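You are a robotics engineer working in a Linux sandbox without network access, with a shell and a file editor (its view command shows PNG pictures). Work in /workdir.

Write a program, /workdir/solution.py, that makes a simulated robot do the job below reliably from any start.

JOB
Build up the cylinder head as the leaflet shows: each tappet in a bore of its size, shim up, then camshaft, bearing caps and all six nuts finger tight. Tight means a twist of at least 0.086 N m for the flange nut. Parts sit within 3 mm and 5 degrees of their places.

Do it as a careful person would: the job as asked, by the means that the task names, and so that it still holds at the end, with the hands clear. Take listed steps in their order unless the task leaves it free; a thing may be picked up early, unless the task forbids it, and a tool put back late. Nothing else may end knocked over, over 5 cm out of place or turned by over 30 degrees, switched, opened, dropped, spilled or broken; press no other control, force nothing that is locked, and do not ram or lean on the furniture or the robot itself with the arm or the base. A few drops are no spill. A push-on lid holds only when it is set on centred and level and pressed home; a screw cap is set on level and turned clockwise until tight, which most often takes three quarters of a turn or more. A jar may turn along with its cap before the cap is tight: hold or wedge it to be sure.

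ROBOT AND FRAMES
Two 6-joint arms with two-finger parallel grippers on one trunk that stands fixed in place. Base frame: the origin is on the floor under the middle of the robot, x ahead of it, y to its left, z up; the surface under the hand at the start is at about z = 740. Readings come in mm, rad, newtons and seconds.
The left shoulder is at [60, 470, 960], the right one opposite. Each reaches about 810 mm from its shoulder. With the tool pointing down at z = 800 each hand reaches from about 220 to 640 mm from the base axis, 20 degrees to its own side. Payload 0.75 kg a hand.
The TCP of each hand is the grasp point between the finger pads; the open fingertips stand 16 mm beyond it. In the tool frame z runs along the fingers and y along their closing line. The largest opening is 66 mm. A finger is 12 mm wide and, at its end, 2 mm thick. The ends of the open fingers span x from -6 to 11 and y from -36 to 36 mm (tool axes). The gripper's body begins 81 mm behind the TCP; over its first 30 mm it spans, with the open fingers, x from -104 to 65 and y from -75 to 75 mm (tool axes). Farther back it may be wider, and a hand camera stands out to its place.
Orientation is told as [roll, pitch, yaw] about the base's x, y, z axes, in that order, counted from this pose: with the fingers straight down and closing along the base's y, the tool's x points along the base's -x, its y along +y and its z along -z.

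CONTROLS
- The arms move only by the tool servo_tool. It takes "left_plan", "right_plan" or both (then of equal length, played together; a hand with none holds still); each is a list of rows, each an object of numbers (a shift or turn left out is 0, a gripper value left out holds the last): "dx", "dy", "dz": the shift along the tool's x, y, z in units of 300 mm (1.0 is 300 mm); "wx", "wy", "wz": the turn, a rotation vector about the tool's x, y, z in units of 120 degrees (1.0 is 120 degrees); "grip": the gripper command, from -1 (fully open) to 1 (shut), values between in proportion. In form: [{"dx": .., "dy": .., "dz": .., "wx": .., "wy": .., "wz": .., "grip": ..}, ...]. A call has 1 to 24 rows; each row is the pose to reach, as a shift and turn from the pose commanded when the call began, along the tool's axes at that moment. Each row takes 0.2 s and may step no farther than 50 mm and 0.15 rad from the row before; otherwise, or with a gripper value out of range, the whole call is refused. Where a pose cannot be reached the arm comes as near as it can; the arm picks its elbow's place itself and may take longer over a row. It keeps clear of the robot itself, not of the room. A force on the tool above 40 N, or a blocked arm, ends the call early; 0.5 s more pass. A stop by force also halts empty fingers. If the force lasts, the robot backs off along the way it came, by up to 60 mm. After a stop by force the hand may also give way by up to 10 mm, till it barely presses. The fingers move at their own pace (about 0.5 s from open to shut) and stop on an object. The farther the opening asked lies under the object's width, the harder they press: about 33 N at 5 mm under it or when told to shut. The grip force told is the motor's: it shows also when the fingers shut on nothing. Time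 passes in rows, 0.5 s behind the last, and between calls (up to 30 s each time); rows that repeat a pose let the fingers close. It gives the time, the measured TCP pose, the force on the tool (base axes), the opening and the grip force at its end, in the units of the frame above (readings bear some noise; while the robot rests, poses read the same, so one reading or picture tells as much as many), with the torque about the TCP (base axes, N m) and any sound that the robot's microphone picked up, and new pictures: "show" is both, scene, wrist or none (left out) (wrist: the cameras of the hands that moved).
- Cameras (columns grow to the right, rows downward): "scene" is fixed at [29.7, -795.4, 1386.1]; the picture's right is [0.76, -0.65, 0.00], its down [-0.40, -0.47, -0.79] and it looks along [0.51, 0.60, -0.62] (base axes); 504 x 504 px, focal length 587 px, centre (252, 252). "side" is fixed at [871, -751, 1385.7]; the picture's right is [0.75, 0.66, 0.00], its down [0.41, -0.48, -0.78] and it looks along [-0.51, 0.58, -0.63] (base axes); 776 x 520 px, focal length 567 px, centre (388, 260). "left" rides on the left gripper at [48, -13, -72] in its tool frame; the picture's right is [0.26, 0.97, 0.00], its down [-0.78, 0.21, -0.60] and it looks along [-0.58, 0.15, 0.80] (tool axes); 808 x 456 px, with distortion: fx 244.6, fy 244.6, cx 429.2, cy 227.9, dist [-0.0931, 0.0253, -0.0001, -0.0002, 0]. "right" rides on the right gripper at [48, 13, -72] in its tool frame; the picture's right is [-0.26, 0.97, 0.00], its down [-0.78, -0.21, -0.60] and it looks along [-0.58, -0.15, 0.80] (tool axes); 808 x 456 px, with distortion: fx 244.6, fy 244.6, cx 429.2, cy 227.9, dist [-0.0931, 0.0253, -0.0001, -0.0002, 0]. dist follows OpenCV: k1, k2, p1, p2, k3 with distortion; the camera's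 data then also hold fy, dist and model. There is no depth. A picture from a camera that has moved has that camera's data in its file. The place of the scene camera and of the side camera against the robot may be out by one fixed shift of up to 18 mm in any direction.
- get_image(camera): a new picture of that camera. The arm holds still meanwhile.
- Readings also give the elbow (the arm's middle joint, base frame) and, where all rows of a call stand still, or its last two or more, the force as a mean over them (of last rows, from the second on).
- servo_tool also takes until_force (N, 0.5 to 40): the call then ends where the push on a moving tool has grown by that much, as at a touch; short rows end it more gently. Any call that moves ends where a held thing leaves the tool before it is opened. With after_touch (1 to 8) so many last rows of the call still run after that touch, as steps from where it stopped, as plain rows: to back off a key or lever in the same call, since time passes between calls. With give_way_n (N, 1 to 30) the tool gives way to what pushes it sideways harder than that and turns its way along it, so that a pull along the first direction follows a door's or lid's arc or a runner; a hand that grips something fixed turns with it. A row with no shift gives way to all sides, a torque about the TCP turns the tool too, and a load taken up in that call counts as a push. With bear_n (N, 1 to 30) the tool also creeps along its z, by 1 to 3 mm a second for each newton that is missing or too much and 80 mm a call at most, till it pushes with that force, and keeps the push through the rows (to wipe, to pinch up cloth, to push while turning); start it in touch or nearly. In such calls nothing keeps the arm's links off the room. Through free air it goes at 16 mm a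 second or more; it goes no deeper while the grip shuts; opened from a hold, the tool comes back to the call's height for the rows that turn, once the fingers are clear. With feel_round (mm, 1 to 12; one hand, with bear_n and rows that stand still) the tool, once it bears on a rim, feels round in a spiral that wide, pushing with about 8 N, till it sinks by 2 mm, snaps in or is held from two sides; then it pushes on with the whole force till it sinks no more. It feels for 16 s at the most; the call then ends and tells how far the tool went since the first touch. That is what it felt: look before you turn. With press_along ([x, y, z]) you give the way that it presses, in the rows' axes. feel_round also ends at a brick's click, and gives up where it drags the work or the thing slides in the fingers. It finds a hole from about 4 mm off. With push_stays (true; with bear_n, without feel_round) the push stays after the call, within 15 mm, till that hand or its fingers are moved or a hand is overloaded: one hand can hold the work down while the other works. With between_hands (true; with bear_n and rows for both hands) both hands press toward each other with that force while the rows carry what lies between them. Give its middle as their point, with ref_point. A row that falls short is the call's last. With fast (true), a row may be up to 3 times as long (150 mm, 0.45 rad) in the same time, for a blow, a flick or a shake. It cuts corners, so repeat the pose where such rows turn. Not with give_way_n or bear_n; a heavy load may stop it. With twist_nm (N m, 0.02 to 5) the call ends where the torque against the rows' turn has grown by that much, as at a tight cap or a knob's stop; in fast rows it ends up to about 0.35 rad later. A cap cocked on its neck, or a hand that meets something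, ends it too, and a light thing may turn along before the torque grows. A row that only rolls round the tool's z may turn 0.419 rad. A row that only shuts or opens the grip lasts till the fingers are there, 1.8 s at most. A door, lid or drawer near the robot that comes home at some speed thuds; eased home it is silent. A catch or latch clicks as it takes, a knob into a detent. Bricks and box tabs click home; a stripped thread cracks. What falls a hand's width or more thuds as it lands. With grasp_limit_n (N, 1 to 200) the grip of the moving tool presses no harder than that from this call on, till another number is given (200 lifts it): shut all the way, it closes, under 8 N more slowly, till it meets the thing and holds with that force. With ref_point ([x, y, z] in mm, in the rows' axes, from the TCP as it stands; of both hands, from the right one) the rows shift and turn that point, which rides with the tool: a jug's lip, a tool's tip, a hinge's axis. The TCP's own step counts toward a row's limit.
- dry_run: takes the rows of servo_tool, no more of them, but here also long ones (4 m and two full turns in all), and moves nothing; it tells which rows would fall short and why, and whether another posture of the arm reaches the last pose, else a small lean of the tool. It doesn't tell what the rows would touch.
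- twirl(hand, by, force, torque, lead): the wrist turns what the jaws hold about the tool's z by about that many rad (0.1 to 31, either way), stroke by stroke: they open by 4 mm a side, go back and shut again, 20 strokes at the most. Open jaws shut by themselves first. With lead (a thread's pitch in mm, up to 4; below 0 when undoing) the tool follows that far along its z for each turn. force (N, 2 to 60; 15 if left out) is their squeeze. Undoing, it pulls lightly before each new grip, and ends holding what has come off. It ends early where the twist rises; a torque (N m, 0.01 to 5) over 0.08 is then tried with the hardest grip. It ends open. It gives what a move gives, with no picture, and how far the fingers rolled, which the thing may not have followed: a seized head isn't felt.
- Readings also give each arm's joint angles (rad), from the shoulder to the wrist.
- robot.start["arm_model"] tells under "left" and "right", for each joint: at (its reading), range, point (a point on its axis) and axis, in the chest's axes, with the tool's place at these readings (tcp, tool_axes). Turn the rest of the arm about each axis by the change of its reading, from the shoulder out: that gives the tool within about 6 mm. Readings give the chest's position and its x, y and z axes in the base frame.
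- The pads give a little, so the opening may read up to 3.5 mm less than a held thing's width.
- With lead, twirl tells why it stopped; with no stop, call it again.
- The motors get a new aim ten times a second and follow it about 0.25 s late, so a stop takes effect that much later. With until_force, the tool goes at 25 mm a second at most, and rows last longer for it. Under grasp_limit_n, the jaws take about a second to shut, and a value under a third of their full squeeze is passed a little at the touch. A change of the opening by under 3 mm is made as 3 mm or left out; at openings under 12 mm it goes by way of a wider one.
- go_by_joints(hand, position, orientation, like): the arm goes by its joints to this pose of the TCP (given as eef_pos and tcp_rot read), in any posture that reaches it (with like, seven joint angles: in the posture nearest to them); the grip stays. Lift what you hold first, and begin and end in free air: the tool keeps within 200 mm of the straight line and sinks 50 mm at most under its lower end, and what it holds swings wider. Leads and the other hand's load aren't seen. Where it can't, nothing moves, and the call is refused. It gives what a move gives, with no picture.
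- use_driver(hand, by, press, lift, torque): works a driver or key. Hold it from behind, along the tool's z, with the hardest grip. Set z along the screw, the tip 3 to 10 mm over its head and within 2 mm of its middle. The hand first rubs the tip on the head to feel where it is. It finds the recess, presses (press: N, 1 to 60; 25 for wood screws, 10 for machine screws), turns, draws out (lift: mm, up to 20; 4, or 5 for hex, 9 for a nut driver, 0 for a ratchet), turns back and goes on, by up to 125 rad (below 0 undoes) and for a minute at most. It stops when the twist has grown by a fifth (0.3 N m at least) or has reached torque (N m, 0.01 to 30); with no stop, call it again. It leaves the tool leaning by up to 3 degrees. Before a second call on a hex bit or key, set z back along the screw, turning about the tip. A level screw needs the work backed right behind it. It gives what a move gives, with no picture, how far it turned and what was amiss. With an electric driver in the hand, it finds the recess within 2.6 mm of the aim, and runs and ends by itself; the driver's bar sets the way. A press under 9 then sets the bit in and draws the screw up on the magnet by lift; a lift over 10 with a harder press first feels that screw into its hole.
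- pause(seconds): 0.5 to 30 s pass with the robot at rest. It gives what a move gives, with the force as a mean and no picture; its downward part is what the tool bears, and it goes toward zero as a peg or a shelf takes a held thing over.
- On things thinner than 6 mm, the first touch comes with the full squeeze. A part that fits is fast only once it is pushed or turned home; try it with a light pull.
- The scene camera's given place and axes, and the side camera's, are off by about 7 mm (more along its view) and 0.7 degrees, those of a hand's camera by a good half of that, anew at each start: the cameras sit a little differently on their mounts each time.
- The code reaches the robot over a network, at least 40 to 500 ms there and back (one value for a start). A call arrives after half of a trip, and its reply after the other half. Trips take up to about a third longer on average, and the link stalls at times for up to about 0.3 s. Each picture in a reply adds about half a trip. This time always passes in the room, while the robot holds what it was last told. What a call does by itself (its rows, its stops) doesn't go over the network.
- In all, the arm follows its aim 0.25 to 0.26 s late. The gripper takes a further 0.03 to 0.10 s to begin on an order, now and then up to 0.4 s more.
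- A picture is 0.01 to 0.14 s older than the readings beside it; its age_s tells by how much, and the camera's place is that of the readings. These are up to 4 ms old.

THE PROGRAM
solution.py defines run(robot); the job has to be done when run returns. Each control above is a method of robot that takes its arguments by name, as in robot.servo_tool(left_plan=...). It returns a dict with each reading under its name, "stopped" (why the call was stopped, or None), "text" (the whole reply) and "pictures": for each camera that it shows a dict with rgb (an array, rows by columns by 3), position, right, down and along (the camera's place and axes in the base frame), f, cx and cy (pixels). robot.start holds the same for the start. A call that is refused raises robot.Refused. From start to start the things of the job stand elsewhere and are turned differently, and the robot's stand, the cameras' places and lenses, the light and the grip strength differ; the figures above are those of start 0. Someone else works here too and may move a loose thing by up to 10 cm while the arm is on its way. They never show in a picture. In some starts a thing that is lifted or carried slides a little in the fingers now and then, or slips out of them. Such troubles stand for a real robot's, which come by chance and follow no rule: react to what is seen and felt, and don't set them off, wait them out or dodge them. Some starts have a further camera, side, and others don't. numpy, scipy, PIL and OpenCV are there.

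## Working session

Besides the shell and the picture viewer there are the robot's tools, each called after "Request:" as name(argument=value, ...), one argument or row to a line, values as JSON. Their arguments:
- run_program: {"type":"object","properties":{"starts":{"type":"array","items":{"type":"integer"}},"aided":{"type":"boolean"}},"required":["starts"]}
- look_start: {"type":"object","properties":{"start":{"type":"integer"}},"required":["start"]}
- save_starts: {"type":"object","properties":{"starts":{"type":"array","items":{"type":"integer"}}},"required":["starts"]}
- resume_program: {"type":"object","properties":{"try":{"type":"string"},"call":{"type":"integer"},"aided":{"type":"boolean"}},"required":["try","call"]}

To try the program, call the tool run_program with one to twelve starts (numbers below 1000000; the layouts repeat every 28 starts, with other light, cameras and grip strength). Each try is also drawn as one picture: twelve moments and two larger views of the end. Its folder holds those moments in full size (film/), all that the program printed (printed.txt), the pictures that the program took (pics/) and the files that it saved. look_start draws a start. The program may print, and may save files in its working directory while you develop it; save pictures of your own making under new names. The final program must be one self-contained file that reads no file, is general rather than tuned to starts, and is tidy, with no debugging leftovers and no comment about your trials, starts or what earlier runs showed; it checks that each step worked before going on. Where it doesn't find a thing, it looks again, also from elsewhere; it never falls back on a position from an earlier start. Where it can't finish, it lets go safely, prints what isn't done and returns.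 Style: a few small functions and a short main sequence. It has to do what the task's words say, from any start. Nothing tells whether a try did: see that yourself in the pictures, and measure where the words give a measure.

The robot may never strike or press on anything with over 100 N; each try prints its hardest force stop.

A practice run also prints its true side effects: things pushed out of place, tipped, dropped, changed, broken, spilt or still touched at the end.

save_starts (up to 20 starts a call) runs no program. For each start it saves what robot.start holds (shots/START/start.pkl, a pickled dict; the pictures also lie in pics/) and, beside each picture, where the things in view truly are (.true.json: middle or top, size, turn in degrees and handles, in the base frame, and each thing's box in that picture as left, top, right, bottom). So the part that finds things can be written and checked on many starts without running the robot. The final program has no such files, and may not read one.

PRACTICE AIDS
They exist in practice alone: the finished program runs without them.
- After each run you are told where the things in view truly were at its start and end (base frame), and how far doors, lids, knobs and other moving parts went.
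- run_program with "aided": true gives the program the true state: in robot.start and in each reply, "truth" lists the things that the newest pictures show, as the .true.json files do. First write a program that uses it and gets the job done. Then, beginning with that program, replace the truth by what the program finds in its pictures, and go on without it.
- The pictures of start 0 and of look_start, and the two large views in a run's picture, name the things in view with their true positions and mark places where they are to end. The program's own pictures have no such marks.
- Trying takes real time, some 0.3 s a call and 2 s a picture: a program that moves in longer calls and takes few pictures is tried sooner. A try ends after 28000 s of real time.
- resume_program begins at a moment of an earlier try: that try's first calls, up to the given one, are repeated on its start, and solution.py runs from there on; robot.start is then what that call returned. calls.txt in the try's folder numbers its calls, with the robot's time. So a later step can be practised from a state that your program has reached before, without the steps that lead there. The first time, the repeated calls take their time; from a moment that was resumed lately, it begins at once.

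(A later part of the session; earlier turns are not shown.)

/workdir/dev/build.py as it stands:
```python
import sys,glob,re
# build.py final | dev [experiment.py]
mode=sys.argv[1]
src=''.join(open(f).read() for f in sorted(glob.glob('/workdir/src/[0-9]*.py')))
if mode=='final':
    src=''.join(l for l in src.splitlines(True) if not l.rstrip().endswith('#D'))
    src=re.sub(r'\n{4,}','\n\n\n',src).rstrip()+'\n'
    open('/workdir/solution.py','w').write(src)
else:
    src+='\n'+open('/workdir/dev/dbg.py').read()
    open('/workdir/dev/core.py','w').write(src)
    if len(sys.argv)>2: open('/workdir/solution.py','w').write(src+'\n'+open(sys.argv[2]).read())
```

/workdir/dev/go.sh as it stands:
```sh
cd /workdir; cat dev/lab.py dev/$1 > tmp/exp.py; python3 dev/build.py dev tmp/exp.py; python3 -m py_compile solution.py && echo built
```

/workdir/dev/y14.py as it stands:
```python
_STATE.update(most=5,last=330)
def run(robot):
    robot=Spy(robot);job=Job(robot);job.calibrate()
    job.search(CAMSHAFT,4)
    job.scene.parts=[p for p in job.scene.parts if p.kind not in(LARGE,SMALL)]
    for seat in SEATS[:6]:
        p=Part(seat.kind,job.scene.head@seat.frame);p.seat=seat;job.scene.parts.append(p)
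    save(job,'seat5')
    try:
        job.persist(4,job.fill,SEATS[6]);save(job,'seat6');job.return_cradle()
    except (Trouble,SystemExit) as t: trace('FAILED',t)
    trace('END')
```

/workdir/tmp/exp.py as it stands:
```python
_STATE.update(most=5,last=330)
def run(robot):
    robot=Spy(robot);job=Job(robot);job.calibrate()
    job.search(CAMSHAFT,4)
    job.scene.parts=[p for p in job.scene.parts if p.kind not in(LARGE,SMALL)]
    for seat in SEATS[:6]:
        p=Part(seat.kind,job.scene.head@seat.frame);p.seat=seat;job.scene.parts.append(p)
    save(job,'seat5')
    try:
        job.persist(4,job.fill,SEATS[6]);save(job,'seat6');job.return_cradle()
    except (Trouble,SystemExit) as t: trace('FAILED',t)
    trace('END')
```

```bash
cd /workdir && sed -n 278,292p src/7_job.py; cat src/6_plan.py
```

```text
        return carried(inverse(arm.drift), part.frame[:3, 3])

    def check_load(self, by_head=False):
        """Two hands have to agree how far along the camshaft is; a part that has slid in one hand needs a new plan."""
        places = [self.find_load(arm, by_head) for arm in self.holders]
        trace("PLACES", *places) if places[1:] else None #D
        for arm, place in zip(self.holders, places):
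            arm.drift = shift((place - np.mean(places, 0)) * Y) @ arm.drift
            if not places[1:] and np.any(apart(arm.hold.tool @ shift(PAD), arm.grasp @ shift(PAD)) > [7 * DEG, 4]):
                arm.hold = arm.hold._replace(tool=arm.grasp)
                raise Surprise(f"the {arm.load.kind.name} has slid in the fingers")

    def inspect(self, arm, part, home):
        """Finds a part that was let go; gives how far over its home it sits, or infinity if it is not in line."""
        view = self.look(arm)

# ---------------------------------------------------------------- planning

class Stop(namedtuple("Stop", "frame cost guided short tips", defaults=(0, 0, 0, False))):
    """A pose to let a part go in.

    guided: how far it has by then gone into its seat; short: how far over it the hand may begin to run out of room;
    tips: whether it will tip from there into another pose.
    """


Route = namedtuple("Route", "cost arm hold stops drags", defaults=[False])


class Scene:
    """What is known of the bench, and which ways of moving a part it leaves free."""

    def __init__(self, arms, head):
        self.arms, self.head, self.cradle, self.cradle_home = arms, head, None, None
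        self.parts, self.first_places, self.snags = [], [], []
        self.bare_spots = {arm.side: [] for arm in arms}

    def things(self, without=None):
        leaflet = self.head @ shift([0, -200, BENCH - DECK]) @ turn(32 * DEG * X)
        fixtures = [(HEAD, self.head), (BEAM, np.eye(4)), (LEAFLET, leaflet)]
        fixtures += [(CRADLE.shape, self.cradle)] * (self.cradle is not None)
        return fixtures + [(part.kind.shape, part.frame) for part in self.parts if part is not without]

    def add(self, part):
        """Notes a part; where it stood untouched is a place to put one down, and the camshaft shows its cradle's."""
        self.parts.append(part)
        if not part.doubtful:
            self.first_places.append((part.kind, part.frame))
            if part.kind is CAMSHAFT and abs(part.frame[2, 3] - PLATE - 28) < 7:
                self.cradle = self.cradle_home = upright([*part.frame[:2, 3], PLATE], heading(part.frame))

    def missing(self, kind):
        return sum(seat.kind is kind for seat in SEATS) - sum(part.kind is kind for part in self.parts)

    def top_under(self, point):
        """The height of the deck, the cradle's plate or the bench, whichever lies under this point."""
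        return max((frame[2, 3] for shape, frame in self.things() if shape in (HEAD, CRADLE.shape)
                    and np.all(np.abs(carried(inverse(frame), point))[:2] < shape.high[:2])), default=BENCH)

    def settle(self, part, eye):
        """Brings a cap or nut that seems sunk in a top up to it, along the line of sight."""
        shape, ray = part.kind.shape, eye - part.middle
        sunk = self.top_under(part.middle) + min(shape.high - shape.low) / 2 - part.middle[2]
        if part.kind in (CAP, NUT) and 0 < sunk < 18:
            part.frame = shift(sunk * ray / ray[2]) @ part.frame

    def gaps(self, spots, without, enough):
        """How far each spot lies from anything, up to what is enough."""
        gaps = np.minimum(spots[:, 2] - BENCH + 1, enough)
        for shape, frame in self.things(without):
            corners, near = carried(frame, shape.skin), np.arange(len(spots))
            for axis in (2, 1, 0):
                values = spots[near, axis]
                near = near[(values > corners[:, axis].min() - enough) & (values < corners[:, axis].max() + enough)]
            if len(near):
                gaps[near] = np.minimum(gaps[near], shape.distance(carried(inverse(frame), spots[near])))
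        return gaps

    def clearance(self, tools, points, without, enough):
        """For each pose, how near these points of the tool come to anything; the hand's body gets a margin."""
        margins = np.clip(-points[:, 2] / 8 - 4, 0, 12)
        cells, cell = np.unique(20 * np.round(points / 20), axis=0, return_inverse=True)
        rough = self.gaps(carried(tools, cells).reshape(-1, 3), without, enough + 30).reshape(len(tools), -1)
        gaps = rough[:, cell.ravel()] - length(points - cells[cell.ravel()]) - margins
        tool, point = np.nonzero(gaps < enough)
        spots = np.einsum("nij,nj->ni", tools[tool, :3, :3], points[point]) + tools[tool, :3, 3]
        gaps[tool, point] = self.gaps(spots, without, enough + 12) - margins[point]
        return np.minimum(gaps.min(1), enough)

    def leeway(self, arm, path):
        """How near the hand and its load come to anything on the way through these motor angles."""
        points = gripper_points(arm.opening, arm.opening)
        if arm.load:
            points = np.r_[points, carried(inverse(arm.grasp), arm.load.kind.shape.skin)]
        return self.clearance(np.array([arm.tool_at(motors) for motors in path]), points, arm.load, 20).min()

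    def widest(self, tool, width, part, most=16):
        """How far the fingers may open round a part."""
        return next((opening for opening in np.minimum(width + np.arange(most, 7, -4), 66)
                     if self.clearance(tool[None], gripper_points(width, opening), part, 3)[0] > 1.5), width + 5)

    def effort(self, arm, tools, width, part, rise=40):
        """What it costs the arm to hold something that wide in each pose; a further move would cost 1."""
        room = np.minimum(arm.room(tools), arm.room(raised(tools, rise)))
        steep = np.maximum(np.pi - lean(tools) - 50 * DEG, 0)
        strain = part.fallen * (np.pi - lean(tools)) ** 2 / 2
        if part.kind is CAMSHAFT:
            strain = 3 * np.maximum(arm.motors_for(tools)[:, 1] - 0.8, 0)
        for snag in self.snags:
            alike = (tools[:, :3, 1:3] * snag[:3, 1:3]).sum(1) ** 2 > 0.9
            strain += 0.4 * (length((tools[:, :3, 3] - snag[:3, 3]) / [20, 20, 70]) < 1) * alike[:, 0] * alike.sum(1)
        ease, fits = np.zeros(len(tools)), (room > 0) & (steep < 25 * DEG)
        if fits.any():
            gap = self.clearance(tools[fits], gripper_points(width, width + 5), part, 2.8)
            ease[fits] = np.minimum(room[fits] / 0.15, (gap - 0.3) / 2.5)
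        return np.where(ease > 0, 3 * (1 - ease) ** 2 + np.maximum(0.6 - room, 0) / 3 + steep + strain, np.inf)

    def efforts(self, arm, part, hold, stops):
        """The effort of a hold on the part at each of these stops, for each of the part's spins."""
        frames = np.array([raised(stop.frame, stop.short) for stop in stops])
        tools = frames[:, None] @ part.kind.spins @ hold.tool
        skews, costs = np.abs(tools[..., 2, 1]) * part.fallen, np.full(tools.shape[:2], np.inf)
        level = skews < [[0.6 if stop.frame is part.frame else 0.02] for stop in stops]
        if level.any():
            costs[level] = self.effort(arm, tools[level], hold.width, part) + skews[level]
        return costs

    def jammed(self, part, seat):
        """Whether a tappet or cap that is not down has at least entered its guide."""
        offset = carried(inverse(self.head @ seat.frame), part.frame[:3, 3])
        return part.kind not in (CAMSHAFT, NUT) and length(offset[:2]) < 3 and offset[2] < part.kind.entry - 2

    def bedded(self, part):
        """Whether this is the camshaft and it lies in its saddles, however it is rolled."""
        offset = carried(inverse(self.head), part.frame[:3, 3]) - SADDLE_TOP * Z
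        return part.kind is CAMSHAFT and bool(np.all(np.abs(offset) < [2.5, 5, 9]))

    def heaves(self, arm, part, hold, stops):
        """What it costs on the way to each stop if the shoulder is too weak to rise with the camshaft."""
        if not hold.weight or self.bedded(part):
            return np.zeros(len(stops))
        motors = arm.motors_for(np.array([part.frame] + [stop.frame for stop in stops]) @ hold.tool)
        weak = arm.torques(motors[0], hold.weight)[1] > SHOULDER_LIFTS - 0.2
        return weak * (0.5 + 60 * np.maximum(motors[0, 1] - motors[1:, 1], 0))

    def home(self, part, seat):
        """Of the poses in which a part may sit in this seat, the nearest to its own."""
        homes = [self.head @ seat.frame @ way @ spin for way in seat.turns for spin in part.kind.spins]
        return min(homes, key=lambda home: apart(home, part.frame)[0])

    def goals(self, seat, cramped):
        """The stops at which a part may be let go at its seat; where it is cramped, also rolled or leaning."""
        frame, guided = raised(self.head @ seat.frame, seat.kind.aim), seat.kind.entry - seat.kind.aim
        shorts = [0] if seat.kind is NUT else [0, 2.5]
        ways = [(way, lean(way) + short / 6, short) for way in seat.turns for short in shorts]
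        if cramped and seat.kind is CAMSHAFT:
            ways += [(way @ turn(roll * DEG * X), lean(way) + 0.8 + 1.5 * bool(roll) + abs(roll) / 25, 5)
                     for way in seat.turns for roll in range(-60, 60, 10)]
        elif cramped and seat.kind in (LARGE, SMALL):
            ways += [(upright(3 * Z, way * DEG) @ turn(tilt * DEG * Y), 0.6 + tilt ** 2 / 50, 1)
                     for tilt in (3, 6, 9) for way in range(30, 151, 30)]
        return [Stop(frame @ way, cost, guided - way[2, 3], short) for way, cost, short in ways]

    def free(self, spots, part):
        """Those of the spots that no other loose part is near."""
        others = [other.middle for other in self.parts if other is not part and not other.seat]
        return [spot for spot in spots if all(length(spot - other) > 40 for other in others)]

    def relay_spots(self, part):
        """Where a small part can be stood: in its tray, on the deck, and on the cradle or where that has left."""
        spots = [frame[:3, 3] for kind, frame in self.first_places if kind is part.kind]
        if part.kind is not CAP:
            spots += [carried(self.head, [along, side, 0]) for along in (-126, -46, 46, 126) for side in (-33, 33)]
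        if part.kind in (CAP, NUT) and self.cradle_home is not None:
            stand = raised(self.cradle_home, BENCH + 2 - PLATE) if self.cradle is None else self.cradle
            spots += [carried(stand, along * X) for along in (-46, -23, 0)]
        return nearest(self.free(spots, part), part.middle)

    def landings(self, part):
        """Spots, each with a cost, where a small part can be taken again however it comes to lie."""
        trays = self.free([frame[:3, 3] for kind, frame in self.first_places if kind is not CAMSHAFT], part)
        landings = [(spot, 3) for spot in self.relay_spots(part)[:1] if part.kind in (LARGE, SMALL)]
        for arm in self.arms:
            landings += [(spot, 0) for spot in self.free(self.bare_spots[arm.side], part)]
            landings += [(spot, 0.3) for spot in nearest(trays, arm.handiest)[:1]]
        return landings

    def relays(self, part):
        """Poses in which a part can be put down, to be taken again in another way."""
        if part.kind is CAMSHAFT:
            return [frame if self.cradle is None else raised(self.cradle, 28)
                    for kind, frame in self.first_places if kind is CAMSHAFT]
        yaws = np.radians(range(0, 360 // len(part.kind.spins), 10))
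        return [upright(spot, yaw) for spot in self.relay_spots(part) for yaw in yaws]

    def rightings(self, part):
        """The stops at which a fallen part stands again or tips onto its foot, and those on the way there."""
        shape = part.kind.shape
        ways = [(raised(turn(20 * DEG * axis), half / 3), True) for axis, half in zip((Y, X), shape.high)]
        ways += [(lying.frame, False) for lying in part.kind.rests[2:]]
        ways = [(shift(carried(way, shape.middle) * [-1, -1, 0]) @ way, tips) for way, tips in ways]
        return [Stop(upright(spot, yaw * DEG) @ way, cost if tips else np.inf, tips=tips)
                for spot, cost in self.landings(part) for yaw in range(0, 360, 20) for way, tips in ways]

    def dumps(self, arm):
        """The stops at which a hand can put down a small part, however it holds it."""
        stops = []
        for (spot, cost), tilt in itertools.product(self.landings(arm.load), (0, 25 * DEG)):
            frame = pointing(arm.bearing(spot), tilt) @ inverse(arm.hold.tool)
            skin = carried(frame, arm.load.kind.shape.skin)
            frame = shift(spot - [*skin.mean(0)[:2], skin[:, 2].min()]) @ frame
            stops += [Stop(raised(frame, height), cost + 8 + height, tips=True) for height in (0, 4, 12, 25)]
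        return stops * (arm.load.kind is not CAMSHAFT)

    def route(self, part, stops):
        """The cheapest way over these stops: its cost, its first arm and hold, and what it costs from each stop on."""
        holds = part.kind.holds * (not part.fallen) + part.kind.rolls * (part.fallen or self.bedded(part))
        takes = list(itertools.product(self.arms, holds))
        efforts = np.array([self.efforts(arm, part, hold, [Stop(part.frame), *stops]).min(1) for arm, hold in takes])
        costs = finals = np.array([stop.cost for stop in stops], float)
        for _ in range(5):
            totals = efforts + (efforts[:, 1:] + costs).min(1, keepdims=True) + [[hold.cost + 1] for _, hold in takes]
            costs = np.where(finals < np.inf, finals, totals[:, 1:].min(0))
        stops = [stop._replace(cost=cost) for stop, cost in zip(stops, costs)]
        firsts = [effort[0] + hold.cost + 1 + (effort[1:] + costs + self.heaves(arm, part, hold, stops)).min()
                  for effort, (arm, hold) in zip(efforts, takes)]
        return Route(min(firsts), *takes[np.argmin(firsts)], stops)

    def rescue(self, part):
        """The easiest way to get hold of a part that lies awkwardly, so as to put it down elsewhere."""
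        flips = UPRIGHT, raised(OVER, part.kind.shape.high[2])
        holds = part.kind.rolls + [hold._replace(tool=flip @ hold.tool) for hold in part.kind.holds for flip in flips]
        return min((Route(self.efforts(arm, part, hold, [Stop(part.frame)]).min() + hold.cost, arm, hold, [])
                    for arm in self.arms for hold in holds), key=lambda route: route.cost)

    def slides(self, part):
        """The poses into which the camshaft can be dragged without meeting anything or leaving its top."""
        axis, frames = carried(part.frame, np.arange(-130, 171, 5)[:, None] * X), []
        least, top = self.gaps(axis, part, 18).min() - 2, self.top_under(part.middle)
        for way, far in itertools.product(spins(2 if top == PLATE else 8) @ part.frame[:, 0], (18, 40)):
            step = far * unit(way[:3] * [1, 1, 0])
            swept = np.concatenate([axis + share * step for share in (0.25, 0.5, 0.75, 1)])
            now, then = np.abs(carried(inverse(self.head), [part.middle, part.middle + step])[:, 1])
            level = self.top_under(part.middle + step) == top
            if level and then < max(now + 5, 200) and self.gaps(swept, part, 18).min() > least:
                frames.append(shift(step) @ part.frame)
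        return frames

    def plan_drag(self, part, goals):
        """The easiest way to drag the camshaft by any lobe to where it can be lifted by the balanced one."""
        stops = self.route(part, goals + [Stop(frame, np.inf) for frame in self.slides(part)]).stops[len(goals):]
        routes = []
        for arm, hold in itertools.product(self.arms, part.kind.rolls * bool(stops)):
            first, *efforts = self.efforts(arm, part, hold, [Stop(part.frame), *stops])[:, 0]
            costs = first + hold.cost + 2 + np.add(efforts, [stop.cost for stop in stops])
            routes.append(Route(costs.min(), arm, hold, [stops[costs.argmin()]], True))
        return sorted(routes, key=lambda route: route.cost)[:1]

    def plan_shared(self, part, seat):
        """The holds by which both hands share the camshaft's weight, and its stop; None unless both reach it."""
        if part.kind is not CAMSHAFT or self.bedded(part) or part.frame[1, 0] < 0.9:
            return None
        stops, tables = self.goals(seat, False), []
        for arm, holds in zip(self.arms, END_HOLDS):
            efforts = np.array([self.efforts(arm, part, hold, [Stop(part.frame), *stops])[:, 0] for hold in holds])
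            strains = [hold.cost + self.heaves(arm, part, hold, stops) for hold in holds]
            tables.append(efforts[:, :1] + efforts[:, 1:] + strains)
        costs = np.min(tables, 1).sum(0) + [stop.cost for stop in stops]
        holds = [holds[table[:, costs.argmin()].argmin()] for holds, table in zip(END_HOLDS, tables)]
        trace("PLAN camshaft SHARED", part.frame[:3, 3], costs, [tilt_of(hold) for hold in holds]) #D
        return (holds, stops[costs.argmin()]) if costs.min() < 12 else None

    def plan(self, part, seat, thorough=False):
        """The route straight to the seat if that is easy, or else the best by way of relays.

        Where the light cradle leaves no room round the camshaft, the fingers may push it aside.
        """
        self.settle(part, part.middle + Z)
        route = self.route(part, self.rightings(part) if part.fallen else self.goals(seat, False))
        if not part.fallen and (thorough or route.cost > 2.2):
            relays = [Stop(frame, np.inf) for frame in self.relays(part) if thorough or part.kind is not CAMSHAFT]
            route = self.route(part, self.goals(seat, True) + relays)
        if route.cost == np.inf and part.kind is not CAMSHAFT:
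            route = self.rescue(part)._replace(stops=route.stops)
        elif route.cost > 9 and part.kind is CAMSHAFT and not (thorough or self.bedded(part)):
            route = min([route, *self.plan_drag(part, self.goals(seat, True))], key=lambda route: route.cost)
            if route.cost == np.inf and self.cradle is not None:
                self.cradle = None
                return self.plan(part, seat)
        trace("PLAN", part.kind.name, part.frame[:3, 3], route.arm.side, float(route.cost), "tilt", tilt_of(route.hold), "FALLEN" * part.fallen, "DRAG %s" % (route.stops[0].frame - part.frame)[:3, 3] if route.drags else "") #D
        return route

    def choose_stop(self, arm, part, hold, stops):
        """Of these stops and their spins, the best for an arm that holds the part so."""
        costs = self.efforts(arm, part, hold, stops) + [[stop.cost] for stop in stops]
        costs += self.heaves(arm, part, hold, stops)[:, None]
        if costs.min() == np.inf:
            raise Trouble(f"no room for the hand with the {part.kind.name}")
        index, spin = np.unravel_index(costs.argmin(), costs.shape)
        return stops[index]._replace(frame=stops[index].frame @ part.kind.spins[spin])

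    def plan_touch(self, part):
        """The arm, and its pose with the shut fingers just over the high side of a part."""
        top = carried(part.frame, part.kind.shape.high[2] * Z + 7 * unit(part.frame[2, :3] * [1, 1, 0]))
        tools = np.concatenate([shift(top) @ spins(36) @ hold.tool for hold in pinches(0, 0)])
        costs = np.array([self.effort(arm, tools, 0, part) - lean(tools) for arm in self.arms])
        if costs.min() == np.inf:
            raise Trouble(f"the {part.kind.name} is out of reach")
        return self.arms[costs.min(1).argmin()], tools[costs.min(0).argmin()]

    def plan_strokes(self, nut):
        """The arm, the hold and the azimuth at which a clockwise sixth of a turn begins."""
        choices, frames = [], shift((self.head @ nut.seat.frame)[:3, 3]) @ spins(72)
        for arm, hold in itertools.product(self.arms, pinches(18, 4.2, SIXTH / 2, step=2.5)):
            tools = frames @ hold.tool
            efforts = [self.effort(arm, raised(tools, height), hold.width, nut, 0) for height in (0, NUT.aim)]
            costs = hold.cost + np.max([np.roll(efforts, back, 1) for back in range(13)], axis=(0, 1))
            choices.append((costs.min(), arm, hold, costs.argmin() * 5 * DEG))
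        cost, *choice = min(choices, key=lambda choice: choice[0])
        trace("strokes cost", float(cost)) #D
        if cost == np.inf:
            raise Trouble("no room to turn the nut")
        return choice
```

```bash
cd /workdir && cat src/5_parts.py; cat dev/lab.py; cat dev/y11.py dev/y12.py; cat dev/cm.sh dev/st.sh dev/tb.sh
```

```text
# ---------------------------------------------------------------- parts

BALANCED_LOBE, CAMSHAFT_WEIGHT = LOBES[3], 13.0
UPRIGHT, ON_SIDE, ON_END, OVER = np.eye(4), turn(90 * DEG * Y), turn(90 * DEG * X), turn(180 * DEG * X)

Hold = namedtuple("Hold", "tool width cost weight", defaults=[0.0])
Rest = namedtuple("Rest", "frame yaws step")
Seat = namedtuple("Seat", "kind frame turns", defaults=[spins(1)])


class Kind(namedtuple("Kind", "name shape spins holds rolls rests faint entry aim leeway", defaults=[[]] * 6)):
    """A sort of part.

    spins: the turns that leave it as it is; holds: the ways to take it; rolls: more, to turn it over or to drag it;
    rests: the ways it can lie, the usual one first; faint: the grade that other things reach in its place.
    The rest are heights over its seat: where it enters its guide, where it is to be let go, and by how much
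    it may fall short of that.
    """


class Part:
    """A part; one that was found after a loss is doubtful until the fingers have closed on it."""

    def __init__(self, kind, frame, doubtful=False):
        self.kind, self.frame, self.doubtful = kind, frame, doubtful
        self.seat, self.moves, self.rolled = None, 0, False

    @property
    def middle(self):
        return carried(self.frame, self.kind.shape.middle)

    @property
    def fallen(self):
        return self.rolled or self.kind is not CAMSHAFT and bool(lean(self.frame) > 35 * DEG)

    @property
    def rollings(self):
        """The poses into which it may have rolled, if it is the camshaft."""
        return [self.frame @ turn(roll * DEG * X) for roll in range(20, 360, 20) if self.kind is CAMSHAFT]

    def spread(self, usual):
        return LOOSE if self.kind is CAMSHAFT else FALLEN if usual is STANDING and lean(self.frame) > 4 * DEG else usual


def pinches(width, lowest, azimuth=0.0, middle=0.0, cost=0.0, step=5):
    """Holds from above at all tilts, with the fingertips that far over the part's foot."""
    holds = []
    for tilt in np.arange(-40, 71, step):
        tool = shift(middle) @ pointing(azimuth, tilt * DEG) @ shift(-PAD)
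        tool = raised(tool, lowest - carried(tool, [[7.8, 0, FINGERTIP], [-1.5, 0, FINGERTIP]])[:, 2].min())
        holds.append(Hold(tool, width, cost + abs(tilt) / 200 + max(abs(tilt) - 20, 0) / 50))
    return holds


def rolls(width, point, closing, cost=0.0):
    """Holds on a point of a part from all round a closing line, which is the y of that pose."""
    return [Hold(shift(point) @ closing @ pointing(0, tilt * DEG) @ shift(-PAD), width, cost)
            for tilt in range(0, 360, 10)]


def lobe_holds(along, nose, tilts, share=0.0):
    """Holds on a lobe that bear this share of the camshaft; with its nose slanting away from the hand it would slip."""
    holds = []
    for roll, azimuth, tilt in itertools.product(range(-180, 180, 10), (0, np.pi), tilts):
        askew = (roll - nose - 90) * DEG
        ahead, behind = np.maximum(np.array([16.3, -16.3]) * np.cos(askew) + 7, 16.4)
        depth = np.clip(16.3 * np.sin(askew) + 2, 3.5, 7)
        lobe = shift(along * X) @ turn(roll * DEG * X) @ shift([0, (ahead - behind) / 2, -depth])
        if not 0.4 < np.sin(askew) < 0.7:
            holds.append(Hold(lobe @ pointing(azimuth, tilt * DEG) @ shift(-PAD), ahead + behind,
                              abs(tilt) / 75 + abs(np.sin(2 * askew)) / 2.5, share * CAMSHAFT_WEIGHT))
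    return holds


def rest(height, turned, yaws, step):
    """The part turned so and lifted till it just lies on a top; it is sought at these yaws, in steps of so many mm."""
    return Rest(shift(height * Z) @ turned, np.radians(yaws), step)


def tappet(name, radius):
    holds = pinches(2 * radius, 16) + pinches(2 * radius, 21, cost=0.6)
    rests = [rest(0, UPRIGHT, [0], 3), rest(27, OVER, [0], 3), rest(radius, ON_SIDE, range(0, 360, 12), 3)]
    return Kind(name, tappet_shape(radius), spins(72), holds,
                rolls(2 * radius, 13.5 * Z, UPRIGHT) + rolls(27, 13.5 * Z, ON_END)[:1], rests, 4, BORE_DEPTH, 8, 3.5)


LARGE, SMALL = tappet("large tappet", 16.5), tappet("small tappet", 14)
CAMSHAFT = Kind("camshaft", camshaft_shape(), spins(1), lobe_holds(*BALANCED_LOBE, range(-35, 36, 5), 1),
                [Hold(backed(hold.tool, 2), hold.width, hold.cost + 1)
                 for lobe in LOBES for hold in lobe_holds(*lobe, np.linspace(-35, 35, 5))],
                [rest(height, UPRIGHT, range(0, 180, 4), 6) for height in (38, 21)], -np.inf, 14, 1.5, 10)
END_HOLDS = [[hold for hold in lobe_holds(*lobe, range(-45, 46, 5), share) if hold.tool[0, 2] * lobe[0] < -30]
             for lobe, share in ((LOBES[-1], 0.6), (LOBES[0], 0.4))]
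CAP = Kind("bearing cap", cap_shape(), spins(2),
           sum((pinches(15.8, 10, np.pi / 2, -back * Y, back / 100) for back in (0, 12, 24)), []),
           rolls(62, 10 * Z, UPRIGHT, 0.3) + rolls(15.8, [0, 20, 10], turn(90 * DEG * Z)),
           [rest(0, UPRIGHT, range(0, 180, 12), 3.5), rest(20, OVER, range(0, 180, 12), 3.5),
            rest(7.9, ON_SIDE, range(0, 360, 12), 3.5), rest(31.85, ON_END, range(0, 180, 15), 3.5)], 15, 32.4, 2, 26)
NUT = Kind("flange nut", nut_shape(), spins(6), pinches(13, 3.8, SIXTH / 2),
           rolls(13, 7 * Z, turn(SIXTH / 2 * Z)) + rolls(14, 7 * Z, UPRIGHT) + rolls(12, 6 * Z, ON_END)[:6],
           [rest(0, UPRIGHT, [0, 20, 40], 2), rest(12, OVER, [0], 2)]
           + [rest(7.2, ON_SIDE @ spin, range(0, 360, 20), 2.5) for spin in spins(24)[:4]], 4.5, 12.4, 7, 3.7)
KINDS = LARGE, SMALL, CAMSHAFT, CAP, NUT
CRADLE = Kind("cradle", cradle_shape(), spins(1), pinches(55, -7, 0, -23 * X) + pinches(55, -7, np.pi, -23 * X))

SEATS = ([Seat(LARGE, shift([saddle + BORE_SIDE, 0, -BORE_DEPTH])) for saddle in SADDLES]
         + [Seat(SMALL, shift([saddle - BORE_SIDE, 0, -BORE_DEPTH])) for saddle in SADDLES]
         + [Seat(CAMSHAFT, shift(SADDLE_TOP * Z), [turn(roll * DEG * X) for roll in (0, 120, -120)])]
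         + [Seat(CAP, shift([saddle, 0, SADDLE_TOP])) for saddle in SADDLES]
         + [Seat(NUT, shift([saddle, way * STUD_SIDE, SADDLE_TOP + 20]), spins(36)[:6])
            for way in (-1, 1) for saddle in SADDLES])
_STATE.update(most=9,last=330)
def run(robot):
    rng=np.random.default_rng(int(robot.start['pictures']['scene']['rgb'].sum()))
    left=[int(rng.choice([6,7,8,9,10,11,12,14,16,19,22,25,28,31]))]
    follow=Arm.follow
    def hooked(arm,path,openings=None):
        if arm.weight and left[0]>0:
            if len(path)>=left[0]:
                follow(arm,path[:left[0]]);left[0]=0
                trace('DROP',arm.load.frame[:3,3]);arm.grip(60);arm.grip(60);arm.weight=0.0
                follow(arm,arm.line(arm.tool,raised(arm.tool,25),8));arm.grip(0);raise Trouble('dropped')
            left[0]-=len(path)
        follow(arm,path,openings)
    Arm.follow=hooked
    robot=Spy(robot);job=Job(robot);job.calibrate()
    for kind in (CAMSHAFT,CAP,NUT): job.search(kind,4)
    job.scene.parts=[p for p in job.scene.parts if p.kind not in(LARGE,SMALL)]
    for seat in SEATS[:6]:
        p=Part(seat.kind,job.scene.head@seat.frame);p.seat=seat;job.scene.parts.append(p)
    save(job,'seat5')
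    try:
        job.persist(9,job.fill,SEATS[6]);save(job,'seat6');job.return_cradle()
    except (Trouble,SystemExit) as t: trace('FAILED',t)
    trace('END')
_STATE.update(most=22,last=2100)
_run=run
def run(robot):
    rng=np.random.default_rng(int(robot.start['pictures']['scene']['rgb'].sum()))
    left=[int(rng.choice([6,7,8,9,10,11,12,14,16,19,22,0,0,0,0,0,0,0]))]
    follow=Arm.follow
    def hooked(arm,path,openings=None):
        if arm.weight and left[0]>0:
            if len(path)>=left[0]:
                follow(arm,path[:left[0]]);left[0]=0
                trace('DROP',arm.load.frame[:3,3]);arm.grip(60);arm.grip(60);arm.weight=0.0
                follow(arm,arm.line(arm.tool,raised(arm.tool,25),8));arm.grip(0);raise Trouble('the camshaft was DROPPED')
            left[0]-=len(path)
        follow(arm,path,openings)
    Arm.follow=hooked
    try: _run(robot)
    except SystemExit as t: trace('END FAILED',t)
for d in /workdir/runs/$1*; do echo "== $(basename $d)"; sed -n '/SAVED seat5/,/SAVED seat7/p' $d/trace.txt | grep -E "PLAN cam|shut|STOP|found camshaft|TROUBLE|!! st|CRADLE|SAVED|END|FAILED|DROP|inspect" | sed 's/ [0-9]*s c[0-9]*\]/]/; s/; the comm.*//; s/ off .*//; s/stopped in row.*hand): //' | grep -vE "TROUBLE the (held|force|arm was)|SAVED seat5" | cut -c1-${2:-130}; done
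cd /workdir/runs; for d in $1*; do ls $d/views*.pkl >/dev/null 2>&1 && mkdir -p /tmp/store/$d && cp -u $d/*.pkl $d/trace.txt /tmp/store/$d/; done; du -sh /tmp/store
for d in /workdir/runs/$1*; do echo "== $(basename $d)"; grep -E "TROUBLE|SAVED|END|sound" $d/trace.txt | sed 's/^\[\([0-9]*\) [^]]*\]/\1/; s/stopped in row.*hand): //; s/; the commanded.*//; s/ (the readings.*//; s/TROUBLE the //; s/SAVED seat\([0-9]*\) .*/#\1/; s/SAVED found.*/#f/' | awk '/#/{printf "%s ",$2; next} {printf "[%s] ",$0} END{print ""}'; done
```

```bash
cd /workdir && sh dev/go.sh y14.py && cat dev/lab.py | head -150; df -h /workdir /tmp | cat
```

```text
built
Filesystem      Size  Used Avail Use% Mounted on
/dev/vda        252G   20G   62G  25% /
/dev/vda        252G   20G   62G  25% /
```

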